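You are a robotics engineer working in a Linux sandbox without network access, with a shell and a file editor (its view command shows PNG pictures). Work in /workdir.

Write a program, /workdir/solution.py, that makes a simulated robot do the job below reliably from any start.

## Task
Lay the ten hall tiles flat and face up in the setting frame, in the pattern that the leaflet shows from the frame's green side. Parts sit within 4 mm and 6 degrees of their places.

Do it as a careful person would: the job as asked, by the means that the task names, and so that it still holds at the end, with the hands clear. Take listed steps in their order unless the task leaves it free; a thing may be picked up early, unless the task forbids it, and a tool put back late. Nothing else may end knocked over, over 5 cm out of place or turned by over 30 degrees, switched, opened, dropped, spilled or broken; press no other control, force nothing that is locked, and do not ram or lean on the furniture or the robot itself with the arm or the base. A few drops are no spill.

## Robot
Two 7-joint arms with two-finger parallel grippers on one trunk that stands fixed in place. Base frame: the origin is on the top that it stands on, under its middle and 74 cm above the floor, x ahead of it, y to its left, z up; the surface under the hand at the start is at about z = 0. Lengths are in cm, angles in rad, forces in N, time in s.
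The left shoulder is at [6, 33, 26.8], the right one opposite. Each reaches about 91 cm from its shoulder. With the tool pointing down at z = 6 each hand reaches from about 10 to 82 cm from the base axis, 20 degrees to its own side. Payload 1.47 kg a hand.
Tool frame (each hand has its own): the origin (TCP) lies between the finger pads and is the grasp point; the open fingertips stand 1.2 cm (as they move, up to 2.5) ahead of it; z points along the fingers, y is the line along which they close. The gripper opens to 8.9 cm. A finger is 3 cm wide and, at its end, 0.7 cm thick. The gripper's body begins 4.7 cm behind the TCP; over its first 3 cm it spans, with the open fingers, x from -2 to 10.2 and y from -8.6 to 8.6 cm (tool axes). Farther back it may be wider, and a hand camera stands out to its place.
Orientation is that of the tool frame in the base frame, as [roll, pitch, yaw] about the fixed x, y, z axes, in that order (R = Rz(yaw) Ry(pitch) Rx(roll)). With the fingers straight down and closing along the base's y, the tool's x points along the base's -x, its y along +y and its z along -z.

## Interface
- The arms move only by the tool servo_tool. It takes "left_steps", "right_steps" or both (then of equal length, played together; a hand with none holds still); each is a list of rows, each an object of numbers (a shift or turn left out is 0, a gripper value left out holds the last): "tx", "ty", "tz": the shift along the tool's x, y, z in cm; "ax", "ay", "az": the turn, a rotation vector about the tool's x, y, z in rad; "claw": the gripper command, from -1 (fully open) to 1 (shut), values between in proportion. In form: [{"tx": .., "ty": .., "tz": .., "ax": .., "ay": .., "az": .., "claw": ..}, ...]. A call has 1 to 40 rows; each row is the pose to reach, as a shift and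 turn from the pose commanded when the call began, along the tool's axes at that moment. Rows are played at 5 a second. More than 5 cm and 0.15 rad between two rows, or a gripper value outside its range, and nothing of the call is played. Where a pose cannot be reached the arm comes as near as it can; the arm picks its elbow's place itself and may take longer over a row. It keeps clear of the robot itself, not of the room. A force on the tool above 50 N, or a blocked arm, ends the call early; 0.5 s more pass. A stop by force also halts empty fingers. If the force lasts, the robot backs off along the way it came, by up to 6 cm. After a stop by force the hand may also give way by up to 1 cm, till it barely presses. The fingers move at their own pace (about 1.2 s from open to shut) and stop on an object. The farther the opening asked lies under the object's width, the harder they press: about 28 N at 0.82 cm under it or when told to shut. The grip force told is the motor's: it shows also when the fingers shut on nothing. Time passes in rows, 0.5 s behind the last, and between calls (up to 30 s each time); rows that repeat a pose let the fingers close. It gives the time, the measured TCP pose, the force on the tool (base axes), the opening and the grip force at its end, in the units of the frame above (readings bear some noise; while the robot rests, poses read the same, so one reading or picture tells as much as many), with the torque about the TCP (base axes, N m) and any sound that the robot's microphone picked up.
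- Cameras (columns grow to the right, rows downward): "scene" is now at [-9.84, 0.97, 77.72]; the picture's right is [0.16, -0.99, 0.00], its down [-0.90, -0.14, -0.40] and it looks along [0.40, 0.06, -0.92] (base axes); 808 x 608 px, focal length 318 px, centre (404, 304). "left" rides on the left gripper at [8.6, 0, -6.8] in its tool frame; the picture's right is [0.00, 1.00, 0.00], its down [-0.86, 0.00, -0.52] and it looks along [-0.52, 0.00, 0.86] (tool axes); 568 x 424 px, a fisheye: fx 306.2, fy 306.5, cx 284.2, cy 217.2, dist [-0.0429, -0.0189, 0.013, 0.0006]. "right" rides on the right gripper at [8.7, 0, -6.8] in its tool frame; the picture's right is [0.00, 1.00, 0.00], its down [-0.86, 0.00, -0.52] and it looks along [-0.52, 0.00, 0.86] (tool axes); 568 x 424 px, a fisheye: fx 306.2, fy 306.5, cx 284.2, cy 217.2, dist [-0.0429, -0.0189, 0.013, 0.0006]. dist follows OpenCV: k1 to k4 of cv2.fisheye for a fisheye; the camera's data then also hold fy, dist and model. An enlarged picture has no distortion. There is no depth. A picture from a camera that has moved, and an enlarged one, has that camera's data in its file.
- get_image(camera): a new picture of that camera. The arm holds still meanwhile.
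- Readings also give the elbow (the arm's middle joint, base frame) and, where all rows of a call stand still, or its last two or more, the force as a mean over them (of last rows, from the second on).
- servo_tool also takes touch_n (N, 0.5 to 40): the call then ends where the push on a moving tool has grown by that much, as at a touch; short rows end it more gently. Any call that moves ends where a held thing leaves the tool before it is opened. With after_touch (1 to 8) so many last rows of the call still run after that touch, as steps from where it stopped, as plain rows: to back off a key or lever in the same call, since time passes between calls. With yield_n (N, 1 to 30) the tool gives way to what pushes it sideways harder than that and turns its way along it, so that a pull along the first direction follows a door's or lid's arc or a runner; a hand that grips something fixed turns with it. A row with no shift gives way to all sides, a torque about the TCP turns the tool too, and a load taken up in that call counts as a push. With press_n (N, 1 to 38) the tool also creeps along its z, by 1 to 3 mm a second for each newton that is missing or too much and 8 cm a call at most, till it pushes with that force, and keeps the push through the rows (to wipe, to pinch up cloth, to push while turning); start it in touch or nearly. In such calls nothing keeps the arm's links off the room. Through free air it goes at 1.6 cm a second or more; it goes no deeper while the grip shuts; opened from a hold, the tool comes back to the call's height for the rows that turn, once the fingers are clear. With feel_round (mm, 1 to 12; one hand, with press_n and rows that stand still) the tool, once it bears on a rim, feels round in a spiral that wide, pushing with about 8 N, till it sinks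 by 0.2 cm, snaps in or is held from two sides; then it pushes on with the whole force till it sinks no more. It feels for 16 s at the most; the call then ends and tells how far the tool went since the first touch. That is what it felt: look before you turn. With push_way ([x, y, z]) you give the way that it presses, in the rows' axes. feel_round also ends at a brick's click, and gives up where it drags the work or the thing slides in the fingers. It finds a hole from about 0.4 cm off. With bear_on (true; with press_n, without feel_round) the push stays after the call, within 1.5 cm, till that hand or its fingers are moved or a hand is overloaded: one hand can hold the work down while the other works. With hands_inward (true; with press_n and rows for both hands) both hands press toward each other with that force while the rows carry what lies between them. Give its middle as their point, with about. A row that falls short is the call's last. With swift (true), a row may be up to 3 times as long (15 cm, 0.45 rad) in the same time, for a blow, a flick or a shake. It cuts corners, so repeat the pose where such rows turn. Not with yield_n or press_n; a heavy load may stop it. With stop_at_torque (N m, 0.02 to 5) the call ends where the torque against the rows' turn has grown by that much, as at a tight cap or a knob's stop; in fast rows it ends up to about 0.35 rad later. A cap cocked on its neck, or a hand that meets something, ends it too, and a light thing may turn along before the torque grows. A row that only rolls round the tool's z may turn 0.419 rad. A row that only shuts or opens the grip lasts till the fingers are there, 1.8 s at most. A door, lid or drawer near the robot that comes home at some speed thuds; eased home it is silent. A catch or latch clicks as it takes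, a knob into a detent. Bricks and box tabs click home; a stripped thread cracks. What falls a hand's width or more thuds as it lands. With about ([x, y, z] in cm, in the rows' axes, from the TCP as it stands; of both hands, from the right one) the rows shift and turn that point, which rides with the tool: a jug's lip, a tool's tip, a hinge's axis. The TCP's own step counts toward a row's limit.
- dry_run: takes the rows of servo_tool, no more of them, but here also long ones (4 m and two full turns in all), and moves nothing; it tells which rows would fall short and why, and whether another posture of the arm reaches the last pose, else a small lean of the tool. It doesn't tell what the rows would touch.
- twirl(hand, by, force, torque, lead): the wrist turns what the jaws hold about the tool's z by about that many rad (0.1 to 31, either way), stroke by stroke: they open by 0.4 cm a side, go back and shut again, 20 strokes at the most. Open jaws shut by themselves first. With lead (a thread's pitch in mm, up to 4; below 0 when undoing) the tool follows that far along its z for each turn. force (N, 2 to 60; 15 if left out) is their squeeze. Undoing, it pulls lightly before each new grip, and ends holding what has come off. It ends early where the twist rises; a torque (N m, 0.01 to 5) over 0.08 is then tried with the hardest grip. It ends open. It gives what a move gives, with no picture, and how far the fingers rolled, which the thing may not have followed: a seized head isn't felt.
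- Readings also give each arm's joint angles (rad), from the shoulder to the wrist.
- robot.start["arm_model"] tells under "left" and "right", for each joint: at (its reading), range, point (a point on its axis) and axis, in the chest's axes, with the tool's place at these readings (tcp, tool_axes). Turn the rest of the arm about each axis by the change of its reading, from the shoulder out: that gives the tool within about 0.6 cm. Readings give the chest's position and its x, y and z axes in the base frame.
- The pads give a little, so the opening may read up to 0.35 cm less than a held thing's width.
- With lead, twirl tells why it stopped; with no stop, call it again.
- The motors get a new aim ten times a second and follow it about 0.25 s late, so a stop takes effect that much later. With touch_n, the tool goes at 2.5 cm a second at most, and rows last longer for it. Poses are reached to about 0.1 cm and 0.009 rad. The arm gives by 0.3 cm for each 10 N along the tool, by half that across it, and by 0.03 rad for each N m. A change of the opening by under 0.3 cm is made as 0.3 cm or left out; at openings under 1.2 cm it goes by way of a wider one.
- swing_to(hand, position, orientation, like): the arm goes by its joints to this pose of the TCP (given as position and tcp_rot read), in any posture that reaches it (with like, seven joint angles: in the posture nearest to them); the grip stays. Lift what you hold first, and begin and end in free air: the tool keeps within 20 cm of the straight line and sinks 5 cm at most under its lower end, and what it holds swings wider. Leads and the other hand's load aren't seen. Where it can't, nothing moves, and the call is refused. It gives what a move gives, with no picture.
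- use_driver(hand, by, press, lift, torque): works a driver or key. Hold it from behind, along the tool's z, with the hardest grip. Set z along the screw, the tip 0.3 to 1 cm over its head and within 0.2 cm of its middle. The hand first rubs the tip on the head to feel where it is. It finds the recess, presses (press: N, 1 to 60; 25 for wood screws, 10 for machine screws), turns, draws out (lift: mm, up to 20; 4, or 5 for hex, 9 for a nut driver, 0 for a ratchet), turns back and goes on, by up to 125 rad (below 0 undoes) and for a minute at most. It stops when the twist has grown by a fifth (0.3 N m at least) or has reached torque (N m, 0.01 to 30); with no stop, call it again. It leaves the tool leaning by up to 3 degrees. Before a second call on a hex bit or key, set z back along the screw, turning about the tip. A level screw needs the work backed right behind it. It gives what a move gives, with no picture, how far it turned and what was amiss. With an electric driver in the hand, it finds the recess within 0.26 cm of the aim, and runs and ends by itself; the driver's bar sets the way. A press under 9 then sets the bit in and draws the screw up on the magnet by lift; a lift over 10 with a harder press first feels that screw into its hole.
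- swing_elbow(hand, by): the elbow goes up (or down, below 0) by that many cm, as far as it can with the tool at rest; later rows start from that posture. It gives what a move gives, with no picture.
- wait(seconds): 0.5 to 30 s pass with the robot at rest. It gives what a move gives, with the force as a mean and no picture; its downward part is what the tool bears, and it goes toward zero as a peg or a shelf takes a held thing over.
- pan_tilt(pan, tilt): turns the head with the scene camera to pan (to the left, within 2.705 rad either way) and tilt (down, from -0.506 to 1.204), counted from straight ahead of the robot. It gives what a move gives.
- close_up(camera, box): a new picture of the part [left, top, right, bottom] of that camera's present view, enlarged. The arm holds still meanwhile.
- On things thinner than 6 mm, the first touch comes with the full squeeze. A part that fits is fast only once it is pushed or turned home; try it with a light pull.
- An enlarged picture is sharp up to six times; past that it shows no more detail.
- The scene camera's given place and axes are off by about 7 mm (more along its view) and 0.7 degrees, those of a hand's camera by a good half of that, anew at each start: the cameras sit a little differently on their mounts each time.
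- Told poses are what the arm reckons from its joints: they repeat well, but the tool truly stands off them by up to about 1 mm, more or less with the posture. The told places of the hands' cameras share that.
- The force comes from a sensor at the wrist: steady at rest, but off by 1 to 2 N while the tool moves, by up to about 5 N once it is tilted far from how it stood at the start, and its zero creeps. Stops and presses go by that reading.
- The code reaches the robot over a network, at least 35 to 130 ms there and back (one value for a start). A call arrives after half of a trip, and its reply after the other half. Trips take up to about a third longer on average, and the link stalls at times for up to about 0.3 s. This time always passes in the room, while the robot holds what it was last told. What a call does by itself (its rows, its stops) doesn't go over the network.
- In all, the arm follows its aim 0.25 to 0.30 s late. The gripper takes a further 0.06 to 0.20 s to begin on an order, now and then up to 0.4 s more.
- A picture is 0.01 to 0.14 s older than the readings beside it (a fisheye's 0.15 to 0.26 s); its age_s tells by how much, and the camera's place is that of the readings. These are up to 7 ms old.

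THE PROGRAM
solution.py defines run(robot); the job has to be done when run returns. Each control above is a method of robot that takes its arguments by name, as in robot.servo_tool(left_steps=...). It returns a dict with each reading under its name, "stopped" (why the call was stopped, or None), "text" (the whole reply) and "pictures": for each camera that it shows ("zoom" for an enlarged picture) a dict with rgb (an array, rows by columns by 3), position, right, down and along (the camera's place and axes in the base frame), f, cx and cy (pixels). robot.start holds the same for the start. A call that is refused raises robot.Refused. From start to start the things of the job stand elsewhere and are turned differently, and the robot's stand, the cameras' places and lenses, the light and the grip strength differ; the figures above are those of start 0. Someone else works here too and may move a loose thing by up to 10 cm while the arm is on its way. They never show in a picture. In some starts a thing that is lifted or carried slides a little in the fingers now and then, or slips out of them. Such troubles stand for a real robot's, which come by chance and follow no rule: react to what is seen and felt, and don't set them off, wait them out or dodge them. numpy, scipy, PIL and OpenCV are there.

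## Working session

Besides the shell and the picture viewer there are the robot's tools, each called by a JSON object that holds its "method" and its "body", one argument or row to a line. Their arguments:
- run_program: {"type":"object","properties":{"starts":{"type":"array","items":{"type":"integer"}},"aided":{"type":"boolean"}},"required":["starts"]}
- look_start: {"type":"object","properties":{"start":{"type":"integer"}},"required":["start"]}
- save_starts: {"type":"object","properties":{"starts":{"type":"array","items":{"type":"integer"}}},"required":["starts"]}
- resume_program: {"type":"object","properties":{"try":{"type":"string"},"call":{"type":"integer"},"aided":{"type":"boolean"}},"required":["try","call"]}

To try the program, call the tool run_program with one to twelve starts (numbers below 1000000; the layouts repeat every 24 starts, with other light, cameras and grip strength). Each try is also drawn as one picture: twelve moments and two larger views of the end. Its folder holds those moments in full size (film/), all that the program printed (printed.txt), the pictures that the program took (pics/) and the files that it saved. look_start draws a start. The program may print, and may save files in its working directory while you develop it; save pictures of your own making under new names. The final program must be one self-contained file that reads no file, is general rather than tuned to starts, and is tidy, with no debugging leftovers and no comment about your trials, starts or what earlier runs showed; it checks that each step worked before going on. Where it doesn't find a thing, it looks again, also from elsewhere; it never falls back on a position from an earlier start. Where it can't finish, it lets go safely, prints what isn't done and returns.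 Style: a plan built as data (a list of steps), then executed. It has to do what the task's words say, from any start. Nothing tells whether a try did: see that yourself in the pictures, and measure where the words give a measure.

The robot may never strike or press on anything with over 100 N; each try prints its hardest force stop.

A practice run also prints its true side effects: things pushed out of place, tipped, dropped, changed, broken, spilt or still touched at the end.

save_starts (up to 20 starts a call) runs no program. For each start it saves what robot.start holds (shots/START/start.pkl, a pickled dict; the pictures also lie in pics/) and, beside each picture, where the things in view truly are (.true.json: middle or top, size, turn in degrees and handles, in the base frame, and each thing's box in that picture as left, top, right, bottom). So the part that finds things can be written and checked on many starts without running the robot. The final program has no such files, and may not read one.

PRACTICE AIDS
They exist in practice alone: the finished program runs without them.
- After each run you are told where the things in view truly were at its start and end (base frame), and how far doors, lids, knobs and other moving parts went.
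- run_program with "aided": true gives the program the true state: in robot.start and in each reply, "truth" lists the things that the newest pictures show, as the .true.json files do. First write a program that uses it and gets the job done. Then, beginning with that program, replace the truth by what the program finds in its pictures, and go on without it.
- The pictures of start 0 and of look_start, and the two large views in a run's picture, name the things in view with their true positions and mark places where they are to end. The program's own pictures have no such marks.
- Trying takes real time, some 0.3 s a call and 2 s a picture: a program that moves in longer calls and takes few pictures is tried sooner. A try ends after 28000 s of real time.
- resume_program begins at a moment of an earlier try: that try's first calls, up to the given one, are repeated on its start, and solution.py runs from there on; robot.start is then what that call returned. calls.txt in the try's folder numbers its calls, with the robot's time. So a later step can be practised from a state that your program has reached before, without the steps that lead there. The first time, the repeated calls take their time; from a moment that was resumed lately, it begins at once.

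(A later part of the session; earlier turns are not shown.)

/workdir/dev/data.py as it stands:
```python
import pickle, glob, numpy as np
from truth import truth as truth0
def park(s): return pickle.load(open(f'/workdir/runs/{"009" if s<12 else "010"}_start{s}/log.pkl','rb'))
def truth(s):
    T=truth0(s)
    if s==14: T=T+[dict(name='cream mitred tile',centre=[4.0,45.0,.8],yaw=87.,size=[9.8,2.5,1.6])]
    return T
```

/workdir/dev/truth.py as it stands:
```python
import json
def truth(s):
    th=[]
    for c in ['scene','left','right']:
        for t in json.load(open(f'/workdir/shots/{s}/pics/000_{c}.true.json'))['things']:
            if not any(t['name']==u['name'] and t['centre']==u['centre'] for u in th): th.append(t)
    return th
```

```bash
mkdir -p /workdir/dev/parts; cd /workdir/dev/parts; cat > 1_base.py <<'EOF'
"""Lays the ten hall tiles in the setting frame, in the pattern that the leaflet shows.

Lengths are in cm and angles in rad. A pose is a 4 x 4 matrix; a spot is (x, y, yaw) on the table.
"""
import itertools
from collections import namedtuple
from dataclasses import dataclass

import cv2
import numpy as np
from scipy.spatial.transform import Rotation

# ---------------------------------------------------------------------------- the things
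# A tile's origin is the middle of its face; a mitred tile has its short side towards +y.
THICK = 1.6
MITRED = np.array([(-4.9, -1.25), (4.9, -1.25), (4.9, -1.12), (2.53, 1.25), (-2.53, 1.25), (-4.9, -1.12)])
SQUARE = np.array([(-2.5, -2.5), (2.5, -2.5), (2.5, 2.5), (-2.5, 2.5)])
OUTLINE = {"black": MITRED, "cream": MITRED, "red": SQUARE, "blue": SQUARE}
WIDTH = {kind: np.ptp(outline[:, 1]) for kind, outline in OUTLINE.items()}

# The frame's origin is on the table under its middle; its green side is towards -y.
BOARD, RAILS, BAY = (14.5, 9.5), (12.4, 7.0), 5.2
BED_Z, RAIL_Z = 1.85, 2.6
LAID_Z = BED_Z + THICK
BAYS = {"left": -5.4, "right": 5.4}
PLACES = {"left": (-3.85, 0, -np.pi / 2), "far": (0, 3.85, np.pi), "middle": (0, 0, 0),
          "right": (3.85, 0, np.pi / 2), "near": (0, -3.85, 0)}
SLOTS = {(bay, place): np.array([x + middle, y, yaw])
         for bay, middle in BAYS.items() for place, (x, y, yaw) in PLACES.items()}

# The leaflet faces its -y and leans back; its last panel shows the finished frame from above.
SHEET_WIDTH, SHEET_LENGTH, SHEET_LEAN, SHEET_FOOT = 42.0, 30.0, 0.5, 9.65
PANEL_MIDDLE, PANEL_SCALE = (13.4, 4.5), 0.364
TUB_RADIUS, TUB_HEIGHT = 4.8, 7.5


class Stuck(Exception):
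    """The job cannot go on."""


class Setback(Exception):
    """A step did not work out and has to be tried anew."""


@dataclass(eq=False)
class Tile:
    kind: str
    pose: np.ndarray
    score: float = 1.0
    blur: float = 0.0  # size of a pixel at the tile, in the picture that it was found in


# ---------------------------------------------------------------------------- geometry
def wrap(angle):
    return (angle + np.pi) % (2 * np.pi) - np.pi


def heading(angle):
    return np.stack([np.cos(angle), np.sin(angle)], -1)


def shift(x=0.0, y=0.0, z=0.0, turn=(0.0, 0.0, 0.0)):
    pose = np.eye(4)
    pose[:3, :3] = Rotation.from_rotvec(turn).as_matrix()
    pose[:3, 3] = x, y, z
    return pose


def pose_at(spot, z=0.0):
    return shift(spot[0], spot[1], z, (0, 0, spot[2]))


def spot_of(pose):
    return np.array([pose[0, 3], pose[1, 3], np.arctan2(pose[1, 0], pose[0, 0])])


def carry(pose, points):
    return points @ pose[:3, :3].T + pose[:3, 3]


def spread(spots, points):
    """The points (m, 2 or 3) of a thing at each of its spots (n, 3), as an (n, m, ...) array."""
    spots = np.atleast_2d(spots)
    cos, sin = np.cos(spots[:, 2:3]), np.sin(spots[:, 2:3])
    out = np.broadcast_to(points, (len(spots),) + points.shape[-2:]).astype(float)
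    out[..., 0] = spots[:, 0:1] + cos * points[..., 0] - sin * points[..., 1]
    out[..., 1] = spots[:, 1:2] + sin * points[..., 0] + cos * points[..., 1]
    return out


def raised(points, z):
    return np.concatenate([points, np.broadcast_to(z, points.shape[:-1])[..., None]], -1)


def lattice(*axes):
    return np.stack(np.meshgrid(*axes, indexing="ij"), -1).reshape(-1, len(axes))


def box(half_x, half_y, x=0.0, y=0.0):
    return np.array([(-1, -1), (1, -1), (1, 1), (-1, 1)]) * (half_x, half_y) + (x, y)


def normals_of(outline):
    sides = np.roll(outline, -1, 0) - outline
    return sides[:, ::-1] * (1, -1) / np.linalg.norm(sides, axis=1, keepdims=True)


def rim(outline, spacing, skip):
    """Points along an outline, leaving out `skip` at each corner, and the outward normal at each."""
    points, normals = [], []
    for a, b, normal in zip(outline, np.roll(outline, -1, 0), normals_of(outline)):
        length = np.linalg.norm(b - a)
        if length > 2 * skip:
            along = np.linspace(skip, length - skip, max(2, round(length / spacing)))
            points += list(a + np.outer(along / length, b - a))
            normals += [normal] * len(along)
    return np.array(points), np.array(normals)


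def gap(outline, other, offsets=((0.0, 0.0),)):
    """Distance between two convex outlines (below 0 where they overlap), for each offset of the first."""
    axes = np.vstack([normals_of(other), -normals_of(outline)])
    apart = (outline @ axes.T).min(0) - (other @ axes.T).max(0)
    return (apart + np.asarray(offsets) @ axes.T).max(1)


def search(score, start, steps, counts, rounds=3):
    """Coarse-to-fine grid search; `score` rates an array of parameter rows."""
    best, steps = np.array(start, float), np.array(steps, float)
    for _ in range(rounds):
        grid = best + lattice(*[np.arange(-n, n + 1) for n in counts]) * steps
        marks = np.concatenate([score(part) for part in np.array_split(grid, len(grid) // 4000 + 1)])
        best, steps, counts = grid[marks.argmax()], steps / 2.5, [min(n, 3) for n in counts]
    return best, marks.max()


EOF
cat > 2_vision.py <<'EOF'
# ---------------------------------------------------------------------------- pictures
def ramp(value, low, high):
    return np.clip((value - low) / (high - low), 0, 1)


class View:
    """A picture, its camera, and how well each pixel matches each colour of the job."""

    def __init__(self, picture, tint=None, mount=np.zeros(6)):
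        self.rgb = np.asarray(picture["rgb"], np.float32)
        left, _, right = np.linalg.svd(np.array([picture["right"], picture["down"], picture["along"]], float).T)
        self.told = shift(*picture["position"])
        self.told[:3, :3] = left @ right
        self.focal = np.array([picture["f"], picture.get("fy", picture["f"])])
        self.centre = np.array([picture["cx"], picture["cy"]])
        self.fisheye = np.array(picture["dist"]) if picture.get("model") == "fisheye" else None
        self.remount(mount)
        self.seen = np.ones(self.rgb.shape[:2], np.float32)
        if self.fisheye is not None:
            rows, columns = np.indices(self.seen.shape)
            self.seen[np.hypot(columns - self.centre[0], rows - self.centre[1]) > 295] = 0
        self.sort_colours(tint)

    def remount(self, mount):
        self.camera = self.told @ shift(*mount[:3], turn=mount[3:])
        self.eye = self.camera[:3, 3]

    def sort_colours(self, tint):
        """Colours are judged against the table's wood, which cancels exposure and colour cast."""
        red, green, blue = cv2.split(np.log(cv2.GaussianBlur(self.rgb, (0, 0), 0.7) + 4))
        tone = cv2.merge([green, red - green, green - blue])
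        if tint is None:
            table = self.sample(tone, raised(lattice(np.arange(5, 55.0), np.arange(-45, 45.0)), 0))
            table = table[table[:, 0] > 3.8]
            tint = np.median(table[table[:, 1:].sum(1) > np.percentile(table[:, 1:].sum(1), 70) - 0.12, 1:], 0)
        self.tint = tint
        warm, yellow = tone[..., 1] - np.float32(tint[0]), tone[..., 2] - np.float32(tint[1])
        light = green - np.percentile(green[np.hypot(warm, yellow) < 0.06], 60).astype(np.float32)
        pale = -warm - yellow
        self.colour = {
            "wood": ramp(-pale, -0.2, -0.1) * ramp(-abs(warm - yellow), -0.35, -0.25),
            "black": ramp(-light, 0.5, 0.85) * ramp(pale, 0.0, 0.2) * ramp(-pale, -0.85, -0.65),
            "cream": ramp(light, 0.1, 0.33) * ramp(pale, 0.04, 0.14) * ramp(-pale, -0.4, -0.29),
            "red": ramp(warm - yellow, 0.15, 0.4),
            "blue": ramp(pale, 0.5, 0.75) * ramp(-yellow, 0.3, 0.45),
            "green": ramp(yellow - warm, 0.25, 0.55),
            "paper": ramp(light, -0.1, 0.25) * ramp(pale, 0.15, 0.28),
            "board": ramp(-light, 0.3, 0.65) * ramp(-pale, -0.1, 0.1),
        }

    def pixels(self, points):
        x, y, z = np.moveaxis((points - self.eye) @ self.camera[:3, :3], -1, 0)
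        if self.fisheye is None:
            scale = 1 / np.maximum(z, 1e-3)
        else:
            radius = np.hypot(x, y) + 1e-9
            angle = np.minimum(np.arctan2(radius, z), 1.5)
            scale = angle * np.polyval([*self.fisheye[::-1], 1], angle * angle) / radius
        return np.stack([x * scale, y * scale], -1) * self.focal + self.centre

    @staticmethod
    def lookup(image, pixels):
        flat = np.clip(pixels.reshape(-1, 2), -9, 9999).astype(np.float32)
        padded = np.resize(flat, (len(flat) // 1024 + 1, 1024, 2))
        values = cv2.remap(image, padded, None, cv2.INTER_LINEAR).reshape((-1,) + image.shape[2:])
        return values[:len(flat)].reshape(pixels.shape[:-1] + image.shape[2:])

    def sample(self, image, points):
        return self.lookup(image, self.pixels(points))

    def match(self, colour, points):
        pixels = self.pixels(points)
        return self.lookup(self.colour[colour], pixels) * self.lookup(self.seen, pixels)

    def hide(self, points, margin=3):
        """Leaves out the part of the picture that a convex thing covers."""
        hull = cv2.convexHull(np.clip(self.pixels(points), -3000, 3000).astype(np.int32))
        cv2.fillConvexPoly(self.seen, hull, 0)
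        cv2.polylines(self.seen, [hull], True, 0, 2 * margin)

    def pixel_size(self, point):
        ray = point - self.eye
        return ray @ ray / abs(ray[2]) / self.focal[0]

    def from_above(self, colour, z, cell):
        """The ground points of a grid at height z, and the colour's match at each."""
        xs, ys = np.arange(-30, 90, cell), np.arange(-110, 110, cell)
        points = lattice(xs, ys).reshape(len(xs), len(ys), 2)
        return points, self.match(colour, raised(points, z))


def peaks(points, strength, least, apart):
    """The strongest points, no two of them nearer than `apart`."""
    chosen = strength > least
    points, found = points[chosen][np.argsort(-strength[chosen])], []
    while len(points) and len(found) < 40:
        found.append(points[0])
        points = points[np.linalg.norm(points - points[0], axis=1) > apart]
    return found


# ---------------------------------------------------------------------------- finding things
def on_sheet(points):
    """Points of the leaflet's sheet (to the right of its middle, up from its foot) in the leaflet's axes."""
    right, up = points[..., 0], points[..., 1]
    return np.stack([right, up * np.sin(SHEET_LEAN) - SHEET_FOOT, up * np.cos(SHEET_LEAN)], -1)


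def leaflet_corners(spot):
    sheet = on_sheet(box(SHEET_WIDTH / 2, SHEET_LENGTH / 2, 0, SHEET_LENGTH / 2))
    return spread(spot, np.vstack([sheet, raised(box(SHEET_WIDTH / 2, SHEET_FOOT), 0)]))[0]


def find_leaflet(view):
    edge, normals = rim(box(SHEET_WIDTH / 2, SHEET_LENGTH / 2, 0, SHEET_LENGTH / 2), 4, 2)

    def rater(inset, outset):
        inside, outside = on_sheet(edge - inset * normals), on_sheet(edge + outset * normals)
        return lambda spots: (view.match("paper", spread(spots, inside))
                              - view.match("paper", spread(spots, outside))).mean(1)

    spot, _ = search(rater(1.5, 2.0), (60, 0, -np.pi / 2), (2, 2, 0.08), (14, 32, 16), 2)
    spot, score = search(rater(0.5, 0.6), spot, (0.5, 0.5, 0.02), (5, 5, 5))
    return spot if score > 0.3 else None


def find_table(view, leaflet):
    """The table's far, left and right edges, each as (outward normal, offset)."""
    points, wood = view.from_above("wood", 0, 1.0)
    solid = cv2.morphologyEx((wood > 0.5).astype(np.uint8), cv2.MORPH_OPEN, np.ones((7, 7), np.uint8))
    labels = cv2.connectedComponents(solid, connectivity=4)[1]
    near = np.linalg.norm(points - (25, 0), axis=2) < 40
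    top = points[np.isin(labels, labels[near & (solid > 0)])]
    normals = heading(leaflet[2] + np.pi / 2 + np.linspace(-0.35, 0.35, 71))
    far = normals[((top - leaflet[:2]) @ normals.T).max(0).argmin()]
    return [(normal, (top @ normal).max()) for normal in (far, far[::-1] * (-1, 1), far[::-1] * (1, -1))]


def find_tub(view, table):
    points, red = view.from_above("red", TUB_HEIGHT, 0.5)
    lid = cv2.GaussianBlur(red * within(table, points, 2), (0, 0), 4)
    found = peaks(points, lid, 0.68, 10)
    return found[0] if found else None


def within(table, points, margin):
    return np.all([points @ normal < offset + margin for normal, offset in table], 0)


def find_frame(view):
    """The frame's spot and its score, from the green label and the dark board round the rails."""
    board_edge, board_normals = rim(box(*BOARD), 2.5, 1)
    rail_edge, rail_normals = rim(box(*RAILS), 2.5, 1)
    marks = [("green", raised(lattice(np.linspace(-5.6, 5.6, 12), (-8.8, -7.9)), BED_Z), 0.5),
             ("green", raised(lattice((-6.8, 6.8), (-8.3,)), BED_Z), -0.1),
             ("board", raised(board_edge - 0.7 * board_normals, BED_Z), 0.6),
             ("board", raised(rail_edge - 0.6 * rail_normals, RAIL_Z), -0.4)]

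    def rate(spots):
        return sum(weight * view.match(colour, spread(spots, at)).mean(1) for colour, at, weight in marks)

    def from_label(rows):
        return np.column_stack([rows[:, :2] + 8.3 * heading(rows[:, 2] + np.pi / 2), rows[:, 2]])

    points, green = view.from_above("green", BED_Z, 0.5)
    best = None, 0.0
    for seed in peaks(points, cv2.GaussianBlur(green, (0, 0), 1.5), 0.25, 7)[:6]:
        label, _ = search(lambda rows: rate(from_label(rows)), (*seed, 0), (0.9, 0.9, 0.14), (6, 6, 22), 1)
        found = search(rate, from_label(label[None])[0], (0.4, 0.4, 0.04), (3, 3, 4))
        best = max(best, found, key=lambda pair: pair[1])
    return best


def tile_rater(view, kind, z):
    """Rates spots by how well a tile with its face at height z fills the kind's colour, and no more."""
    edge, normals = rim(OUTLINE[kind], 1.0, 0.6)
    inside = raised(np.vstack([edge - 0.15 * normals, edge - 0.45 * normals]), z)
    outside = np.vstack([edge + 0.2 * normals, edge + 0.6 * normals])

    def rate(spots):
        ring = spread(spots, outside)
        facing = (spread(spots * (0, 0, 1), np.vstack([normals] * 2)) * (view.eye[:2] - ring)).sum(-1) > 0
        ring = raised(ring, np.where(facing, z - 0.8 * THICK, z))
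        return view.match(kind, spread(spots, inside)).mean(1) - view.match(kind, ring).mean(1)

    return rate


def find_tiles(view, kinds, allowed, z=THICK):
    """Tiles that lie flat at the ground points which `allowed` passes, the best match first."""
    found = []
    for kind in kinds:
        points, colour = view.from_above(kind, z, 0.4)
        patch = cv2.GaussianBlur(colour, (0, 0), 2.5) * allowed(points) * (cv2.blur(colour, (30, 30)) < 0.45)
        rate = tile_rater(view, kind, z)
        turns = 12 if OUTLINE[kind] is MITRED else 3
        for seed in peaks(points, patch, 0.3, 4.0):
            blur = view.pixel_size(np.array([*seed, z]))
            if blur < 0.8:
                rough, _ = search(rate, (*seed, 0), (0.7, 0.7, np.pi / 12), (4, 4, turns), 2)
                spot, score = max((search(rate, rough + (0, 0, flip), (0.3, 0.3, 0.06), (2, 2, 2))
                                   for flip in (0, np.pi)), key=lambda pair: pair[1])
                found.append(Tile(kind, pose_at(spot, z), score, blur))
    tiles = []
    for tile in sorted(found, key=lambda tile: -tile.score):
        if tile.score > 0.4 and not any(overlap(tile, other) for other in tiles):
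            tiles.append(tile)
    return tiles


def footprint(tile):
    return carry(tile.pose, raised(OUTLINE[tile.kind], 0))[:, :2]


def overlap(tile, other):
    return gap(footprint(tile), footprint(other))[0] < -0.8


EOF
cd ..; cat > lib.py <<'EOF'
import glob
for f in sorted(glob.glob('/workdir/dev/parts/[0-9]_*.py')): exec(compile(open(f).read(),f,'exec'),globals())
EOF
cat > t6.py <<'EOF'
from lib import *
from data import *
import time,sys
np.set_printoptions(precision=2,suppress=True,linewidth=160)
for s in range(24):
    t0=time.time()
    V=[View(l['pic']) for l in park(s)]; T=truth(s); d={t['name']:t for t in T}
    err=lambda sp,t:np.r_[sp[:2]-t['centre'][:2],np.degrees(wrap(sp[2]-np.radians(t['yaw'])))].round(1)
    lf=find_leaflet(V[0]); 
    for v in V: v.hide(leaflet_corners(lf))
    tb=find_table(V[0],lf); tub=[find_tub(v,tb) for v in V]
    fr=[find_frame(v) for v in V]
    print(s,'L',err(lf,d['hall tile leaflet']) if s!=22 else lf,'tb %.0f'%np.degrees(np.arctan2(*tb[0][0][::-1])),[round(o) for n,o in tb],'tub',*tub,'F',*[(str(err(f,d['tile setting frame']))+'%.2f'%sc) for f,sc in fr if f is not None],'%.1fs'%(time.time()-t0))
EOF
python3 t6.py
```

```text
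0 L [ 1.7 -0.8  0.4] tb 1 [78, 69, 111] tub [67.  56.5] [64.5 57. ] None F [ 0.8 -0.3 -1.5]0.77 [ 0.3  0.4 -0.2]0.81 [-0.1 -0.4 -0.6]0.80 0.6s
1 L [0.9 0.9 0.8] tb -1 [79, 96, 46] tub [70. 82.] None None F [ 0.2  0.5 -0.1]0.86 [-0.2 -0.2  1.6]0.84 [-0.  -1.2 -1.3]0.60 0.6s
2 L [ 0.7 -0.7 -0.6] tb 0 [75, 58, 81] tub [65.5 46. ] None None F [ 0.3 -0.5  0.4]0.89 [ 0.7 -0.7 -0.2]0.70 [-0.2 -0.7  0.4]0.83 0.4s
3 L [ 2.1 -0.7 -2. ] tb -25 [76, 65, 55] tub [67.  26.5] None None F [ 1.2 -0.6 -1.2]0.62 [0.5 0.7 2. ]0.51 [-0.2  0.5  0.1]0.97 0.5s
4 L [ 2.1 -0.4 -0.3] tb 0 [77, 69, 72] tub [67. 56.] [64.5 56.5] None F [ 1.5 -0.4 -0.8]0.90 [0.8 0.2 0.1]0.83 [ 0.7 -0.3 -0.2]0.75 0.5s
5 L [ 1.6 -0.1 -0.4] tb -0 [77, 89, 53] tub [67.5 76.5] None None F [ 1.1  0.2 -1.1]0.89 [ 0.1 -0.5  0. ]0.97 [ 0.2 -0.1 -0.2]0.69 0.7s
6 L [-0.7  1.1  0.7] tb 1 [74, 58, 108] tub [63.5 46. ] None None F [-0.4  0.7 -0.4]0.88 [ 0.7 -0.8 -1.2]0.73 [ 0.4 -0.4 -0.7]0.83 0.6s
7 L [ 0.8 -0.7  0.9] tb -0 [75, 68, 75] tub [65.  55.5] [64.  55.5] None F [ 0.  -0.7  0.3]0.91 [ 0.2 -1.   0.6]0.86 [-0.8  0.4  0.4]0.94 0.6s
8 L [ 1.7 -0.   0. ] tb 2 [76, 58, 112] tub [66.  46.5] None None F [ 0.9 -0.2 -0.3]0.79 0.4s
9 L [ 1.2 -0.   0.6] tb -33 [63, 116, 33] tub None None None F [ 0.9  0.1 -0.6]0.95 [-0.   0.1 -0.2]0.81 [ 0.1 -1.  -6.3]0.45 0.6s
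10 L [0.7 1.  0.4] tb -1 [79, 99, 45] tub [72.  83.5] None None F [ 0.1  1.3 -1.3]0.95 [0.3 0.6 0. ]0.97 [-0.7 -0.5  0.1]0.67 0.9s
11 L [-0.   0.   0.4] tb 36 [61, 26, 141] tub [27.  43.5] [27.5 44.5] None F [-0.   0.   0.3]0.90 [-0.7  0.4 -3.5]0.52 [-0.2  0.4  0.9]0.78 0.4s
12 L [0.5 0.  0.3] tb 34 [62, 27, 141] tub [28. 44.] [28.5 45. ] None F [-0.3  0.3 -1.2]0.84 [ 0.9  0.4 -1.7]0.72 0.4s
13 L [-0.4 -1.1 -1.2] tb -2 [75, 61, 81] tub [65.5 46. ] None None F [-1.3 -0.5 -1.4]0.80 [ 0.3 -0.8  0.9]0.75 [ 0.3 -0.1  0. ]0.87 0.5s
14 L [-1.3 -0.9 -0.4] tb -0 [73, 81, 58] tub [63.5 67.5] [62.5 70.5] None F [-0.8 -1.6 -0.6]0.88 [-0.2  0.6  0.1]0.93 [-0.   0.1 -2. ]0.75 0.8s
15 L [-1.   0.2  0.3] tb 0 [73, 58, 81] tub [63. 46.] None None F [-1.5 -0.   0.8]0.82 [-0.1 -0.1  0.7]1.00 0.5s
16 L [ 1.5  1.4 -0.4] tb 0 [76, 71, 70] tub [66. 58.] [64. 57.] None F [ 0.6  1.3 -0.1]0.91 [ 0.  -0.1  1. ]0.73 [ 0.2 -0.2  1. ]0.81 0.6s
17 L [-0.6  0.8  0.4] tb -0 [74, 70, 71] tub [64. 57.] [64.5 57. ] None F [-0.7  0.7  0.2]0.85 [0.4 0.1 0.1]0.92 [-0.4 -0.3 -0.9]0.88 0.6s
18 L [1.  1.8 1. ] tb 31 [65, 42, 134] tub [21.5 53.5] [21.  51.5] None F [ 0.5  1.8 -0.8]0.91 [ 0.2 -1.   0.2]0.63 [ 0.7  0.8 -0.2]0.93 0.5s
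19 L [ 0.7 -0.6  0.6] tb 1 [77, 67, 97] tub [65.5 55. ] [64.  56.5] None F [ 0.8 -0.3 -0.1]0.90 [0.2 0.4 0.1]0.73 [ 0.4  0.7 -0. ]0.81 0.6s
20 L [2.  1.7 1.3] tb 1 [77, 86, 58] tub [67. 74.] None None F [1.1 1.1 0.2]0.89 [0.3 0.2 0.7]0.87 [ 0.5  0.7 -0.6]0.71 0.7s
21 L [-0.6  0.6  0.2] tb 36 [61, 39, 141] tub [21.5 51.5] [21. 51.] None F [-0.7  0.8 -1.4]0.84 [0.1 0.4 0.2]0.70 [-0.5  0.4  0.1]0.79 0.6s
22 L [66.52 31.62 -1.57] tb -1 [79, 95, 46] tub [71.5 81. ] None None F [ 0.1 -0.1  0.1]0.77 [ 0.4 -0.6 -0. ]0.89 [  -0.8 -130.9  -74.9]0.51 0.9s
23 L [ 1.4 -1.2 -1.5] tb 36 [61, 36, 141] tub [23.5 50.5] [21.  51.5] None F [ 0.5 -1.1 -2.5]0.84 [-0.2  0.5 -2.5]0.41 [ 0.5  0.1 -0.2]0.89 0.6s
```

```bash
cd /workdir/dev; python3 - <<'EOF'
import re
p='parts/2_vision.py'; s=open(p).read()
a=s.index('def find_table'); b=s.index('def find_tub')
s=s[:a]+'''def find_table(view, leaflet):
    """The table's far, left and right edges, each as (outward normal, offset)."""
    def falls(normal, offsets, band):
        points = offsets[:, None, None] * normal + band[:, None] * normal[::-1] * (-1, 1)
        inside, outside = (raised(points + step * normal, 0) for step in (-1.5, 1.5))
        seen = view.sample(view.seen, inside) * view.sample(view.seen, outside)
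        return (seen * (view.match("wood", inside) - view.match("wood", outside))).sum(1) / (seen.sum(1) + 8)

    edges = []
    for angle in leaflet[2] + np.pi / 2 + np.linspace(-0.35, 0.35, 41):
        far = heading(angle)
        offsets = leaflet[:2] @ far + np.arange(3.0, 40)
        fall = falls(far, offsets, leaflet[:2] @ heading(angle + np.pi / 2) + np.arange(-70.0, 70))
        edges.append((fall.max(), far, offsets[fall.argmax()]))
    _, far, depth = max(edges, key=lambda edge: edge[0])
    table = [(far, depth)]
    for side in (1, -1):
        normal = side * far[::-1] * (-1, 1)
        offsets = leaflet[:2] @ normal + np.arange(SHEET_WIDTH / 2, 130)
        fall = falls(normal, offsets, -side * (depth - np.arange(2.0, 55)))
        first = np.argmax(fall > 0.6 * fall.max())
        table.append((normal, offsets[first + fall[first:first + 5].argmax()]))
    return table


'''+s[b:]
s=s.replace('''"wood": ramp(-pale, -0.2, -0.1) * ramp(-abs(warm - yellow), -0.35, -0.25),''','''"wood": ramp(-np.hypot(warm, yellow), -0.17, -0.1) * ramp(light, -0.9, -0.6),''')
open(p,'w').write(s)
EOF
cat > t6.py <<'EOF'
from lib import *
from data import *
import time,sys
np.set_printoptions(precision=2,suppress=True,linewidth=160)
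for s in range(24):
    t0=time.time()
    V=[View(l['pic']) for l in park(s)]; T=truth(s); d={t['name']:t for t in T}
    err=lambda sp,t:np.r_[sp[:2]-t['centre'][:2],np.degrees(wrap(sp[2]-np.radians(t['yaw'])))].round(1)
    lf=find_leaflet(V[0]); 
    for v in V: v.hide(leaflet_corners(lf))
    tb=find_table(V[0],lf)
    fr=max([find_frame(v) for v in V],key=lambda p:p[1])[0]
    tl=[t for t in T if 'mitred' in t['name'] or 'flower' in t['name']]
    best=[0]*10; false=[]; flips=0;E=[]
    for i,v in enumerate(V):
        for t in find_tiles(v,OUTLINE,lambda P:within(tb,P,0)):
            sp=spot_of(t.pose); m=[j for j,u in enumerate(tl) if u['name'].startswith(t.kind) and np.hypot(*(sp[:2]-u['centre'][:2]))<3.5]
            if m:
                best[m[0]]=max(best[m[0]],t.score); e=err(sp,tl[m[0]])
                if t.score>.6 and 'mitred' in tl[m[0]]['name']: flips+=abs(e[2])>90
            else: false.append('%d%s(%.0f,%.0f)%.2f'%(i,t.kind[:3],*sp[:2],t.score))
    print(s,'tb %.0f'%np.degrees(np.arctan2(*tb[0][0][::-1])),[round(o) for n,o in tb],'low',['%s%s%.2f'%(u['name'][:3],u['centre'][:2],b) for u,b in zip(tl,best) if b<.65],'flips',flips,'false',*false,'%.1fs'%(time.time()-t0))
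EOF
python3 t6.py
```

```text
0 tb -1 [77, 71, 70] low [] flips 0 false 0blu(7,-0)0.68 0bla(38,-5)0.56 0bla(80,25)0.55 0bla(81,48)0.53 0bla(77,-57)0.52 0bla(80,-70)0.48 0bla(40,6)0.48 0red(71,60)0.47 0bla(78,32)0.45 0bla(79,-52)0.43 0bla(-27,-4)0.43 0bla(1,4)0.42 1blu(-0,-3)0.71 1red(68,59)0.58 1bla(-2,2)0.48 1bla(-16,-8)0.46 1bla(-12,-1)0.44 1bla(-32,-16)0.43 1red(68,64)0.42 2blu(-0,3)0.66 2bla(-30,15)0.50 2bla(-12,1)0.46 2bla(-2,-2)0.45 2bla(-16,8)0.44 4.5s
1 tb -0 [80, 94, 44] low [] flips 0 false 0blu(7,0)0.67 0bla(82,58)0.62 0bla(45,21)0.53 0red(75,87)0.50 0bla(80,-43)0.50 0bla(83,-0)0.50 0bla(-0,-3)0.49 0cre(-4,53)0.48 0bla(82,-21)0.46 0bla(82,-10)0.43 1blu(-0,-4)0.71 1bla(-9,82)0.57 1bla(-23,88)0.49 1bla(-12,-2)0.49 1bla(-4,1)0.46 1bla(-3,-8)0.45 1cre(0,94)0.42 1bla(-27,-12)0.42 1blu(-6,-4)0.41 2blu(1,3)0.72 2bla(-1,-1)0.59 2bla(-30,-13)0.55 2bla(-11,1)0.54 2cre(5,46)0.43 2blu(-4,3)0.42 4.5s
2 tb 0 [76, 58, 82] low [] flips 0 false 0blu(7,-0)0.67 0bla(42,-4)0.56 0bla(16,-82)0.54 0bla(78,-79)0.53 0bla(76,19)0.52 0bla(73,-84)0.50 0bla(25,33)0.50 0bla(76,31)0.48 0bla(78,-67)0.48 0red(70,48)0.46 0bla(78,59)0.45 1blu(0,-4)0.72 1bla(-2,0)0.54 1bla(-15,-9)0.45 1cre(-4,25)0.44 1bla(-23,-13)0.41 2blu(-1,3)0.70 2bla(-8,-82)0.53 2bla(34,-83)0.51 2bla(-26,12)0.47 2bla(-2,-1)0.46 2cre(-0,-42)0.46 2bla(-33,13)0.45 2bla(-14,0)0.41 2cre(10,-31)0.41 2cre(-7,-48)0.41 2bla(-11,3)0.41 4.6s
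3 tb -0 [77, 39, 101] low ['bla[8.2, -52.6]0.62', 'cre[51.4, 7.4]0.59'] flips 0 false 0blu(8,-1)0.68 0bla(80,-77)0.62 0bla(77,5)0.51 0bla(3,3)0.51 0bla(77,-11)0.47 0bla(-20,-6)0.46 0bla(78,16)0.46 0red(70,28)0.44 0bla(42,-40)0.42 1blu(0,-3)0.67 1bla(-32,9)0.55 1bla(-11,-1)0.48 1bla(-14,-8)0.46 1bla(-2,0)0.46 1bla(-26,-12)0.46 1blu(-5,-3)0.41 2blu(-0,4)0.72 2bla(-6,-76)0.51 2bla(-3,0)0.49 2bla(-19,-81)0.48 2bla(-25,12)0.45 2bla(-16,10)0.45 2bla(-13,-97)0.45 2bla(-4,-81)0.45 2bla(-29,16)0.43 2bla(-15,2)0.43 2cre(-6,-45)0.42 3.8s
4 tb 1 [77, 69, 71] low [] flips 0 false 0blu(8,-1)0.70 0bla(80,-40)0.53 0bla(78,-57)0.51 0bla(40,-1)0.50 0bla(3,3)0.49 0bla(77,25)0.49 0red(71,59)0.47 0bla(73,-73)0.46 0bla(77,33)0.44 0bla(-18,-7)0.44 0bla(79,-67)0.41 1blu(0,-3)0.63 1red(68,59)0.60 1bla(-6,-5)0.46 1bla(-22,-10)0.45 1bla(-12,-1)0.43 1bla(-29,-14)0.42 2blu(0,3)0.59 2bla(-34,-13)0.54 2bla(-2,-1)0.50 2bla(-14,1)0.47 2bla(-21,11)0.44 2bla(-29,15)0.44 2bla(-13,7)0.44 2blu(-6,3)0.43 3.3s
5 tb -0 [77, 91, 50] low [] flips 0 false 0blu(7,0)0.68 0bla(80,46)0.58 0bla(3,-4)0.52 0red(71,81)0.49 0bla(-19,-3)0.48 0bla(80,60)0.44 0bla(-22,3)0.44 0bla(77,-47)0.43 0bla(23,-54)0.42 1blu(-0,-4)0.71 1bla(-32,10)0.55 1red(66,80)0.53 1bla(-6,76)0.53 1bla(-3,0)0.48 1bla(-17,80)0.48 1bla(-14,-8)0.48 1bla(-29,-13)0.45 1bla(-3,80)0.45 1bla(-22,-12)0.44 1blu(-9,-4)0.40 2blu(-0,4)0.64 2bla(-12,2)0.46 2bla(-24,13)0.45 3.4s
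6 tb -0 [73, 60, 77] low [] flips 0 false 0blu(7,0)0.59 0bla(41,-4)0.53 0bla(75,-61)0.51 0bla(74,26)0.51 0bla(76,-76)0.47 0red(68,48)0.47 0bla(-21,-3)0.46 0bla(74,35)0.45 0bla(71,-79)0.45 0cre(75,45)0.42 0bla(-0,-3)0.42 1blu(0,-4)0.69 1bla(-15,-9)0.47 1bla(-23,-13)0.47 1cre(7,-41)0.45 1bla(-15,-1)0.44 1bla(-6,-6)0.44 1cre(-34,53)0.42 1cre(-1,42)0.42 1cre(10,-30)0.40 2blu(-0,3)0.62 2bla(-2,-1)0.52 2blu(-5,3)0.45 2bla(-15,1)0.44 2bla(-23,12)0.43 2cre(-0,-42)0.42 4.5s
7 tb -0 [75, 69, 71] low [] flips 0 false 0blu(7,-1)0.69 0bla(78,-17)0.57 0bla(73,-74)0.51 0bla(76,-59)0.49 0red(69,58)0.48 0cre(-9,-60)0.46 0bla(2,3)0.45 0bla(76,42)0.44 0bla(-21,-7)0.42 0bla(77,-67)0.42 0bla(1,-5)0.41 1blu(-0,-5)0.72 1red(68,57)0.56 1bla(-28,-16)0.47 1bla(-13,-2)0.46 1red(68,62)0.43 2blu(-1,4)0.70 2bla(-26,11)0.46 2bla(-14,2)0.46 2bla(-24,12)0.40 3.5s
8 tb 0 [76, 59, 81] low [] flips 0 false 0blu(7,0)0.67 0bla(19,-82)0.56 0bla(76,21)0.53 0bla(-23,-4)0.50 0bla(76,38)0.50 0bla(76,-61)0.49 0bla(72,-83)0.48 0red(70,49)0.47 0bla(79,-79)0.40 1blu(-0,-4)0.71 1bla(-5,-0)0.47 1bla(-14,-8)0.46 1bla(-15,-2)0.46 1bla(-25,-14)0.44 1cre(-0,26)0.43 1cre(11,-35)0.41 1blu(-7,-4)0.40 2blu(0,3)0.71 2bla(-33,-12)0.55 2bla(-6,-78)0.53 2bla(-3,-82)0.49 2bla(-2,-2)0.49 2bla(-25,10)0.48 2cre(4,46)0.46 2bla(36,-81)0.45 2cre(2,-40)0.44 2bla(-15,1)0.43 2bla(-32,16)0.42 2cre(-5,-25)0.41 2cre(-6,-47)0.40 4.6s
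9 tb -45 [60, 116, 8] low [] flips 0 false 0blu(7,0)0.67 0bla(-10,4)0.54 0bla(0,-4)0.51 0bla(1,4)0.43 1blu(-0,-3)0.70 1bla(-7,80)0.57 1bla(-4,84)0.50 1bla(0,4)0.50 1bla(-18,85)0.49 1bla(-14,-2)0.46 1bla(-3,1)0.45 1cre(57,92)0.40 2blu(-0,3)0.71 2bla(-13,2)0.52 2bla(-3,-2)0.41 2bla(-19,10)0.41 2blu(-6,3)0.40 3.0s
10 tb -2 [80, 99, 42] low [] flips 0 false 0blu(6,1)0.66 0bla(84,61)0.62 0bla(82,-9)0.54 0bla(73,-47)0.53 0red(76,89)0.50 0bla(-1,-3)0.50 0cre(15,42)0.48 0cre(21,-41)0.48 0cre(15,82)0.47 0cre(16,73)0.46 0cre(-0,74)0.45 0bla(83,-0)0.45 0cre(-13,69)0.44 0bla(-22,-3)0.43 0cre(74,82)0.42 0bla(82,-20)0.42 0bla(81,-32)0.42 0cre(-1,43)0.41 0bla(79,-39)0.41 0cre(19,60)0.41 0cre(81,68)0.40 0cre(-25,62)0.40 1blu(1,-3)0.71 1bla(-2,1)0.57 1bla(-6,80)0.54 1bla(-32,15)0.54 1cre(-6,95)0.53 1bla(-17,84)0.49 1bla(-3,84)0.47 1cre(-5,65)0.46 1cre(5,95)0.46 1cre(12,-32)0.45 1bla(-25,-11)0.41 1bla(-16,-5)0.41 1cre(7,-40)0.40 2blu(-1,3)0.72 2bla(-3,-1)0.57 2bla(-14,1)0.49 2cre(-15,57)0.47 2cre(4,45)0.47 2cre(10,-33)0.46 2cre(-29,58)0.45 2bla(-25,11)0.44 2cre(10,32)0.43 2bla(-9,4)0.42 5.5s
11 tb 45 [59, 7, 115] low [] flips 0 false 0blu(7,-0)0.69 0bla(41,-6)0.51 0bla(-12,-4)0.42 0bla(-1,-4)0.41 1blu(-1,-3)0.64 1cre(-11,-23)0.51 1cre(-18,-16)0.48 1blu(-9,-3)0.47 1bla(-3,3)0.43 2blu(0,3)0.72 2bla(-6,-73)0.56 2bla(-2,-1)0.50 2bla(-4,-76)0.49 2bla(-18,-77)0.47 2bla(-12,-91)0.47 2blu(-5,3)0.45 2cre(-5,-25)0.43 2cre(-16,-19)0.42 3.2s
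12 tb 44 [59, 9, 114] low [] flips 0 false 0blu(7,0)0.68 0bla(-0,-4)0.50 0bla(-2,2)0.46 0bla(-10,-2)0.43 1blu(1,-3)0.69 1cre(-11,-21)0.51 1blu(-8,-3)0.49 1bla(-23,-10)0.42 1bla(-2,1)0.41 2blu(1,5)0.70 2bla(-6,-79)0.55 2bla(-12,3)0.49 2bla(-22,-85)0.48 2blu(-5,5)0.46 2bla(-2,-0)0.46 2.2s
13 tb -1 [74, 60, 80] low ['bla[18.0, 30.6]0.62'] flips 0 false 0blu(5,-0)0.63 0bla(72,-83)0.51 0bla(15,-82)0.50 0bla(76,23)0.50 0red(70,48)0.46 0bla(74,-64)0.45 0bla(76,37)0.44 0bla(1,-4)0.41 1blu(-0,-4)0.68 1bla(-17,-10)0.46 1bla(-15,-2)0.45 1bla(-30,-16)0.44 1blu(-5,-4)0.41 1bla(-3,1)0.41 2blu(-0,4)0.70 2bla(-11,-82)0.52 2bla(-29,13)0.49 2bla(-15,1)0.48 2bla(38,-83)0.46 2bla(-22,12)0.45 2bla(-2,-0)0.45 2bla(-33,17)0.41 3.2s
14 tb -0 [72, 81, 55] low [] flips 0 false 0blu(47,46)0.94 0blu(6,-1)0.66 0bla(75,39)0.60 0bla(69,-58)0.57 0bla(75,53)0.53 0bla(1,3)0.50 0red(68,71)0.49 0bla(73,45)0.48 0cre(23,39)0.47 0bla(0,-5)0.45 0bla(73,-51)0.44 0bla(-21,-6)0.42 1blu(0,-3)0.72 1red(66,75)0.66 1bla(-2,1)0.58 1bla(-33,14)0.55 1bla(-8,77)0.55 1bla(-21,82)0.49 1blu(-5,-3)0.45 1cre(5,-44)0.45 1cre(-6,46)0.44 1cre(-10,-38)0.43 1cre(-10,66)0.42 1bla(-30,-15)0.41 2blu(-0,4)0.71 2bla(-1,-1)0.53 2cre(-0,-40)0.47 2bla(-26,12)0.45 2cre(-6,-25)0.45 2bla(-16,1)0.45 4.8s
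15 tb 0 [73, 59, 79] low [] flips 0 false 0blu(5,-0)0.69 0bla(76,-39)0.55 0bla(73,31)0.50 0bla(76,-77)0.49 0bla(1,-4)0.48 0bla(76,-55)0.46 0red(67,48)0.46 0bla(75,-62)0.45 0bla(71,-81)0.44 0bla(47,-82)0.43 0bla(-0,4)0.43 0bla(75,59)0.41 0cre(22,-44)0.41 1blu(0,-4)0.71 1bla(-2,0)0.62 1cre(-5,25)0.51 1cre(0,60)0.47 1cre(11,-34)0.47 1bla(-10,-5)0.45 1bla(-21,-11)0.41 2blu(0,3)0.72 2bla(-2,-1)0.62 2bla(-9,-76)0.53 2bla(35,-81)0.52 2bla(-20,-81)0.49 2cre(0,-41)0.48 2bla(-9,5)0.42 2cre(7,41)0.42 2cre(9,-37)0.41 2cre(-0,37)0.41 2cre(-29,-44)0.41 2bla(-27,14)0.40 4.8s
16 tb 1 [76, 71, 68] low [] flips 0 false 0blu(7,1)0.61 0bla(79,38)0.59 0bla(76,-54)0.55 0bla(2,5)0.52 0bla(79,-22)0.52 0bla(79,50)0.51 0bla(78,-33)0.49 0red(70,61)0.48 0bla(-0,-3)0.46 0cre(67,56)0.44 0blu(-30,-3)0.44 0bla(79,-27)0.42 1blu(-1,-3)0.72 1red(68,59)0.61 1bla(-2,0)0.51 1cre(-10,55)0.47 1cre(-7,47)0.46 1cre(0,41)0.45 1cre(-4,71)0.45 1bla(-13,-1)0.45 1bla(-30,-15)0.45 1cre(4,-46)0.44 1cre(-10,65)0.44 1bla(-24,-10)0.44 1cre(-4,25)0.43 2blu(0,4)0.71 2bla(-2,-1)0.60 2cre(7,42)0.47 2cre(-0,-41)0.45 2cre(-10,25)0.45 2cre(-10,38)0.43 2bla(-12,1)0.43 2cre(-10,12)0.40 4.4s
17 tb 0 [74, 70, 68] low [] flips 0 false 0blu(6,1)0.67 0bla(77,36)0.59 0bla(1,5)0.55 0bla(-1,-3)0.52 0bla(73,-69)0.51 0bla(75,44)0.50 0bla(74,-54)0.50 0red(68,60)0.48 0cre(14,-38)0.45 0blu(-27,-3)0.43 0cre(76,52)0.41 1blu(1,-3)0.70 1red(68,59)0.60 1bla(-2,1)0.59 1cre(-1,43)0.48 1cre(-9,55)0.47 1cre(-7,24)0.47 1blu(-4,-3)0.46 1cre(-10,5)0.44 1cre(9,-28)0.44 1cre(-9,65)0.43 1cre(2,70)0.43 1red(68,64)0.43 1blu(-16,-2)0.41 1cre(-10,-20)0.41 1cre(-15,-53)0.41 1bla(-25,-11)0.40 2blu(-0,3)0.72 2bla(-2,-1)0.62 2cre(9,-36)0.46 2bla(-11,4)0.46 2cre(3,47)0.45 2bla(-15,1)0.45 2cre(0,-41)0.44 2bla(-31,15)0.43 2cre(-29,-57)0.41 2cre(-7,-46)0.40 4.7s
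18 tb 45 [61, 37, 104] low [] flips 0 false 0blu(7,2)0.63 0red(24,55)0.52 0red(22,60)0.50 0bla(2,-3)0.50 0bla(-12,-1)0.44 1blu(0,-4)0.72 1bla(-2,-0)0.58 1cre(-13,-21)0.47 1bla(-14,-2)0.45 1bla(-30,-14)0.44 1blu(-9,-4)0.43 2blu(0,4)0.70 2bla(-7,-79)0.54 2bla(-21,-85)0.49 2bla(-12,2)0.48 2bla(-24,12)0.47 2bla(-13,9)0.44 2blu(-6,4)0.44 2bla(-14,-103)0.41 3.4s
19 tb -0 [75, 69, 69] low [] flips 0 false 0blu(8,-0)0.65 0bla(76,-58)0.52 0bla(76,28)0.51 0bla(79,47)0.50 0bla(72,-73)0.48 0red(69,58)0.48 0bla(79,-69)0.45 0bla(76,39)0.42 0bla(0,3)0.41 0bla(40,-8)0.40 1blu(-0,-3)0.61 1red(68,58)0.57 1bla(-34,12)0.55 1bla(-11,-1)0.49 1bla(-2,2)0.47 1bla(-29,-12)0.46 1cre(9,-36)0.42 1bla(-7,-5)0.42 1cre(4,-46)0.42 1cre(-6,25)0.41 2blu(-0,4)0.65 2bla(-28,15)0.53 2bla(-15,2)0.47 2bla(-13,8)0.44 2cre(-4,-44)0.43 2cre(-1,-31)0.41 4.0s
20 tb 0 [77, 87, 55] low [] flips 0 false 0bla(81,4)0.67 0blu(8,1)0.67 0bla(78,-47)0.54 0bla(74,-57)0.54 0bla(80,-14)0.54 0bla(81,-3)0.50 0red(71,78)0.50 0bla(0,-3)0.41 1blu(0,-4)0.72 1bla(-2,0)0.55 1bla(-9,78)0.55 1bla(-11,-1)0.49 1bla(-21,83)0.49 1blu(-5,-4)0.48 1bla(-6,83)0.46 1red(67,76)0.46 1bla(-29,-13)0.44 1cre(5,-46)0.44 1cre(-10,62)0.44 1cre(1,85)0.43 1cre(-5,45)0.43 1cre(-10,71)0.42 2blu(0,4)0.69 2bla(-13,2)0.50 2bla(-2,0)0.49 2bla(-25,12)0.46 2cre(0,-41)0.44 2blu(-7,4)0.42 2cre(6,43)0.41 2bla(-31,17)0.41 4.8s
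21 tb 44 [59, 36, 103] low [] flips 0 false 0bla(1,-3)0.57 0red(24,53)0.53 0red(23,58)0.49 0bla(45,-10)0.49 0bla(-14,-1)0.47 0bla(39,-2)0.44 0blu(4,1)0.42 1blu(0,-3)0.71 1bla(-34,13)0.54 1bla(-2,1)0.53 1cre(-13,-21)0.49 1blu(-8,-4)0.46 1bla(-23,-10)0.43 2blu(-0,4)0.71 2bla(-2,-0)0.54 2bla(-8,-71)0.54 2bla(-6,-75)0.49 2bla(-15,1)0.49 2bla(-14,-90)0.47 2bla(-22,-77)0.45 2bla(-28,14)0.44 2bla(4,0)0.44 2blu(-6,4)0.43 4.3s
22 tb -2 [78, 97, 42] low ['bla[12.6, 54.7]0.65'] flips 0 false 0blu(7,0)0.70 0bla(-0,4)0.60 0bla(83,9)0.54 0bla(79,-46)0.52 0bla(-25,-6)0.51 0bla(72,-48)0.50 0red(77,86)0.50 0bla(82,1)0.49 0bla(81,-22)0.45 0bla(2,-3)0.40 1blu(-0,-4)0.71 1bla(-7,76)0.55 1bla(-18,80)0.48 1cre(-4,86)0.48 1bla(-4,80)0.47 1bla(-2,0)0.46 1bla(-18,-10)0.44 1bla(-12,-2)0.44 1bla(-32,-16)0.41 1bla(-2,-7)0.41 1cre(2,93)0.40 2blu(-1,3)0.71 2bla(-3,-1)0.56 2bla(-27,11)0.46 2bla(-16,1)0.44 2bla(-16,8)0.43 2blu(-6,3)0.42 4.6s
23 tb 44 [59, 34, 108] low [] flips 0 false 0blu(8,-1)0.65 0red(26,52)0.53 0bla(42,-17)0.49 0red(25,57)0.48 0bla(2,-4)0.46 0bla(-10,-4)0.42 0bla(-3,1)0.41 0bla(5,3)0.41 1blu(-0,-3)0.70 1bla(-4,1)0.53 1cre(-15,-19)0.51 1bla(-18,-3)0.46 1blu(-7,-3)0.45 1cre(-8,-26)0.45 1cre(-32,18)0.43 1cre(-29,-6)0.42 2blu(1,3)0.70 2bla(-1,-1)0.55 2bla(-4,-77)0.55 2bla(-32,-10)0.55 2bla(-19,-83)0.48 2blu(-4,3)0.46 2bla(-29,13)0.45 2bla(-24,13)0.43 2cre(51,-83)0.42 2bla(-12,1)0.42 4.0s
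```

```bash
cd /workdir/dev; python3 - <<'EOF'
p='parts/2_vision.py'; s=open(p).read()
s=s.replace('def find_table(view, leaflet):','def find_table(views, leaflet):')
s=s.replace('''        seen = view.sample(view.seen, inside) * view.sample(view.seen, outside)
        return (seen * (view.match("wood", inside) - view.match("wood", outside))).sum(1) / (seen.sum(1) + 8)
''','''        seen = np.max([view.sample(view.seen, inside) * view.sample(view.seen, outside) for view in views], 0)
        return (seen * (wood_at(views, inside) - wood_at(views, outside))).sum(1) / (seen.sum(1) + 8)
''')
s=s.replace('''def find_table(''','''def wood_at(views, points):
    return np.max([view.match("wood", points) for view in views], 0)


def find_table(''')
a=s.index('def find_tiles'); b=s.index('def footprint')
s=s[:a]+'''def fit_flat_tile(view, kind, seed, z=THICK):
    """The best match near a ground point for a tile that lies flat, face up."""
    rate = tile_rater(view, kind, z)
    rough, _ = search(rate, (*seed, 0), (0.7, 0.7, np.pi / 12), (4, 4, 12 if OUTLINE[kind] is MITRED else 3), 2)
    spot, score = max((search(rate, rough + (0, 0, flip), (0.3, 0.3, 0.06), (2, 2, 2)) for flip in (0, np.pi)),
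                      key=lambda pair: pair[1])
    pose = pose_at(spot, z)
    if OUTLINE[kind] is SQUARE:
        flower = carry(pose, raised(lattice(*[np.linspace(-0.8, 0.8, 5)] * 2), 0))
        score *= ramp(1 - view.match(kind, flower).mean(), 0.1, 0.25)
    return Tile(kind, pose, score, view.pixel_size(pose[:3, 3]))


def find_tiles(view, allowed):
    """Tiles that lie on the table at the ground points which `allowed` passes, the best match first."""
    points, wood = view.from_above("wood", THICK, 0.4)
    likely = allowed(points) & (cv2.blur(wood, (35, 35)) > 0.2)
    found = []
    for kind, outline in OUTLINE.items():
        colour = view.from_above(kind, THICK, 0.4)[1]
        edge, normals = rim(outline, 1.0, 0.1)
        for seed in peaks(points, cv2.GaussianBlur(colour, (0, 0), 2.5) * likely, 0.3, 4.0):
            if view.pixel_size(np.array([*seed, THICK])) < 0.8:
                tile = fit_flat_tile(view, kind, seed)
                around = carry(tile.pose, raised(edge + 2.2 * normals, -THICK))
                tile.score *= ramp(view.match("wood", around).mean(), 0.05, 0.35)
                found.append(tile)
    tiles = []
    for tile in sorted(found, key=lambda tile: -tile.score):
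        if tile.score > 0.5 and not any(overlap(tile, other) for other in tiles):
            tiles.append(tile)
    return tiles


'''+s[b:]
open(p,'w').write(s)
p='t6.py'; s=open(p).read()
s=s.replace('find_table(V[0],lf)','find_table(V,lf); tub=[t for t in (find_tub(v,tb) for v in V) if t is not None]').replace("find_tiles(v,OUTLINE,lambda P:within(tb,P,0))","find_tiles(v,lambda P:within(tb,P,-2)&(np.linalg.norm(P-(tub[0] if tub else (999,0)),axis=-1)>11))")
open(p,'w').write(s)
EOF
python3 t6.py | cut -c1-200
```

```text
0 tb -1 [77, 72, 70] low [] flips 0 false 1bla(2,1)0.58 2bla(1,-0)0.56 3.9s
1 tb -0 [80, 94, 45] low [] flips 0 false 0red(7,1)0.52 1bla(1,-1)0.57 2bla(2,1)0.57 3.1s
2 tb 0 [76, 59, 82] low [] flips 0 false 0bla(16,-82)0.54 1bla(2,-0)0.53 2bla(1,-1)0.57 4.5s
3 tb -0 [77, 39, 101] low ['bla[8.2, -52.6]0.62', 'cre[51.4, 7.4]0.59'] flips 0 false 0bla(3,3)0.51 2bla(-6,-76)0.51 3.6s
4 tb 1 [77, 69, 71] low [] flips 0 false 0bla(78,-57)0.51 1bla(2,1)0.57 2bla(2,-0)0.52 2.9s
5 tb -0 [77, 90, 50] low [] flips 0 false 0bla(3,-4)0.52 1bla(2,-0)0.55 1bla(-6,76)0.53 3.0s
6 tb 1 [73, 59, 82] low [] flips 0 false 1bla(3,-2)0.53 2bla(2,0)0.54 4.1s
7 tb -0 [75, 69, 72] low [] flips 0 false 1bla(1,-1)0.50 2bla(1,0)0.56 2.7s
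8 tb 0 [76, 59, 81] low [] flips 0 false 1bla(2,-2)0.52 2bla(2,-0)0.56 2bla(-6,-78)0.53 4.2s
9 tb -45 [60, 116, 25] low [] flips 0 false 0bla(0,-4)0.52 0bla(-12,4)0.51 2bla(-12,2)0.51 3.5s
10 tb -2 [80, 98, 43] low [] flips 0 false 0bla(82,62)0.51 1bla(2,1)0.56 2bla(0,-0)0.55 4.4s
11 tb 44 [60, 25, 114] low [] flips 0 false 1bla(1,1)0.52 1cre(-11,-23)0.51 3.9s
12 tb 43 [61, 26, 113] low [] flips 0 false 1cre(-11,-21)0.51 2bla(2,1)0.53 3.2s
13 tb -1 [74, 60, 81] low ['bla[18.0, 30.6]0.62'] flips 0 false 1bla(2,-1)0.56 2.5s
14 tb 1 [72, 84, 56] low [] flips 0 false 0blu(47,46)0.94 1bla(1,1)0.59 1bla(-8,77)0.55 2bla(1,0)0.56 4.4s
15 tb 0 [73, 59, 81] low [] flips 0 false 1bla(2,-0)0.53 1cre(-5,25)0.51 2bla(2,0)0.54 2bla(-6,-76)0.53 2bla(35,-81)0.52 4.6s
16 tb 1 [76, 71, 70] low [] flips 0 false 0bla(76,-54)0.55 0bla(2,5)0.52 1bla(1,0)0.61 2bla(-2,-1)0.60 4.1s
17 tb 0 [74, 70, 70] low [] flips 0 false 0bla(1,5)0.55 0bla(-1,-3)0.52 1bla(2,-0)0.59 2bla(2,-0)0.54 4.7s
18 tb 45 [61, 35, 104] low [] flips 0 false 3.9s
19 tb -0 [75, 70, 69] low [] flips 0 false 0bla(76,28)0.52 0bla(2,3)0.51 1bla(2,-0)0.54 4.1s
20 tb 0 [77, 87, 56] low [] flips 0 false 0bla(74,-57)0.54 1bla(2,-0)0.57 1bla(-7,78)0.51 2bla(2,0)0.58 3.9s
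21 tb 44 [59, 35, 103] low [] flips 0 false 0bla(1,-3)0.57 1bla(-2,1)0.53 3.9s
22 tb -2 [78, 97, 43] low ['bla[12.6, 54.7]0.65'] flips 0 false 0bla(-0,4)0.60 1bla(2,-1)0.55 2bla(1,1)0.52 3.3s
23 tb 44 [59, 34, 108] low [] flips 0 false 1cre(-15,-19)0.51 4.0s
```

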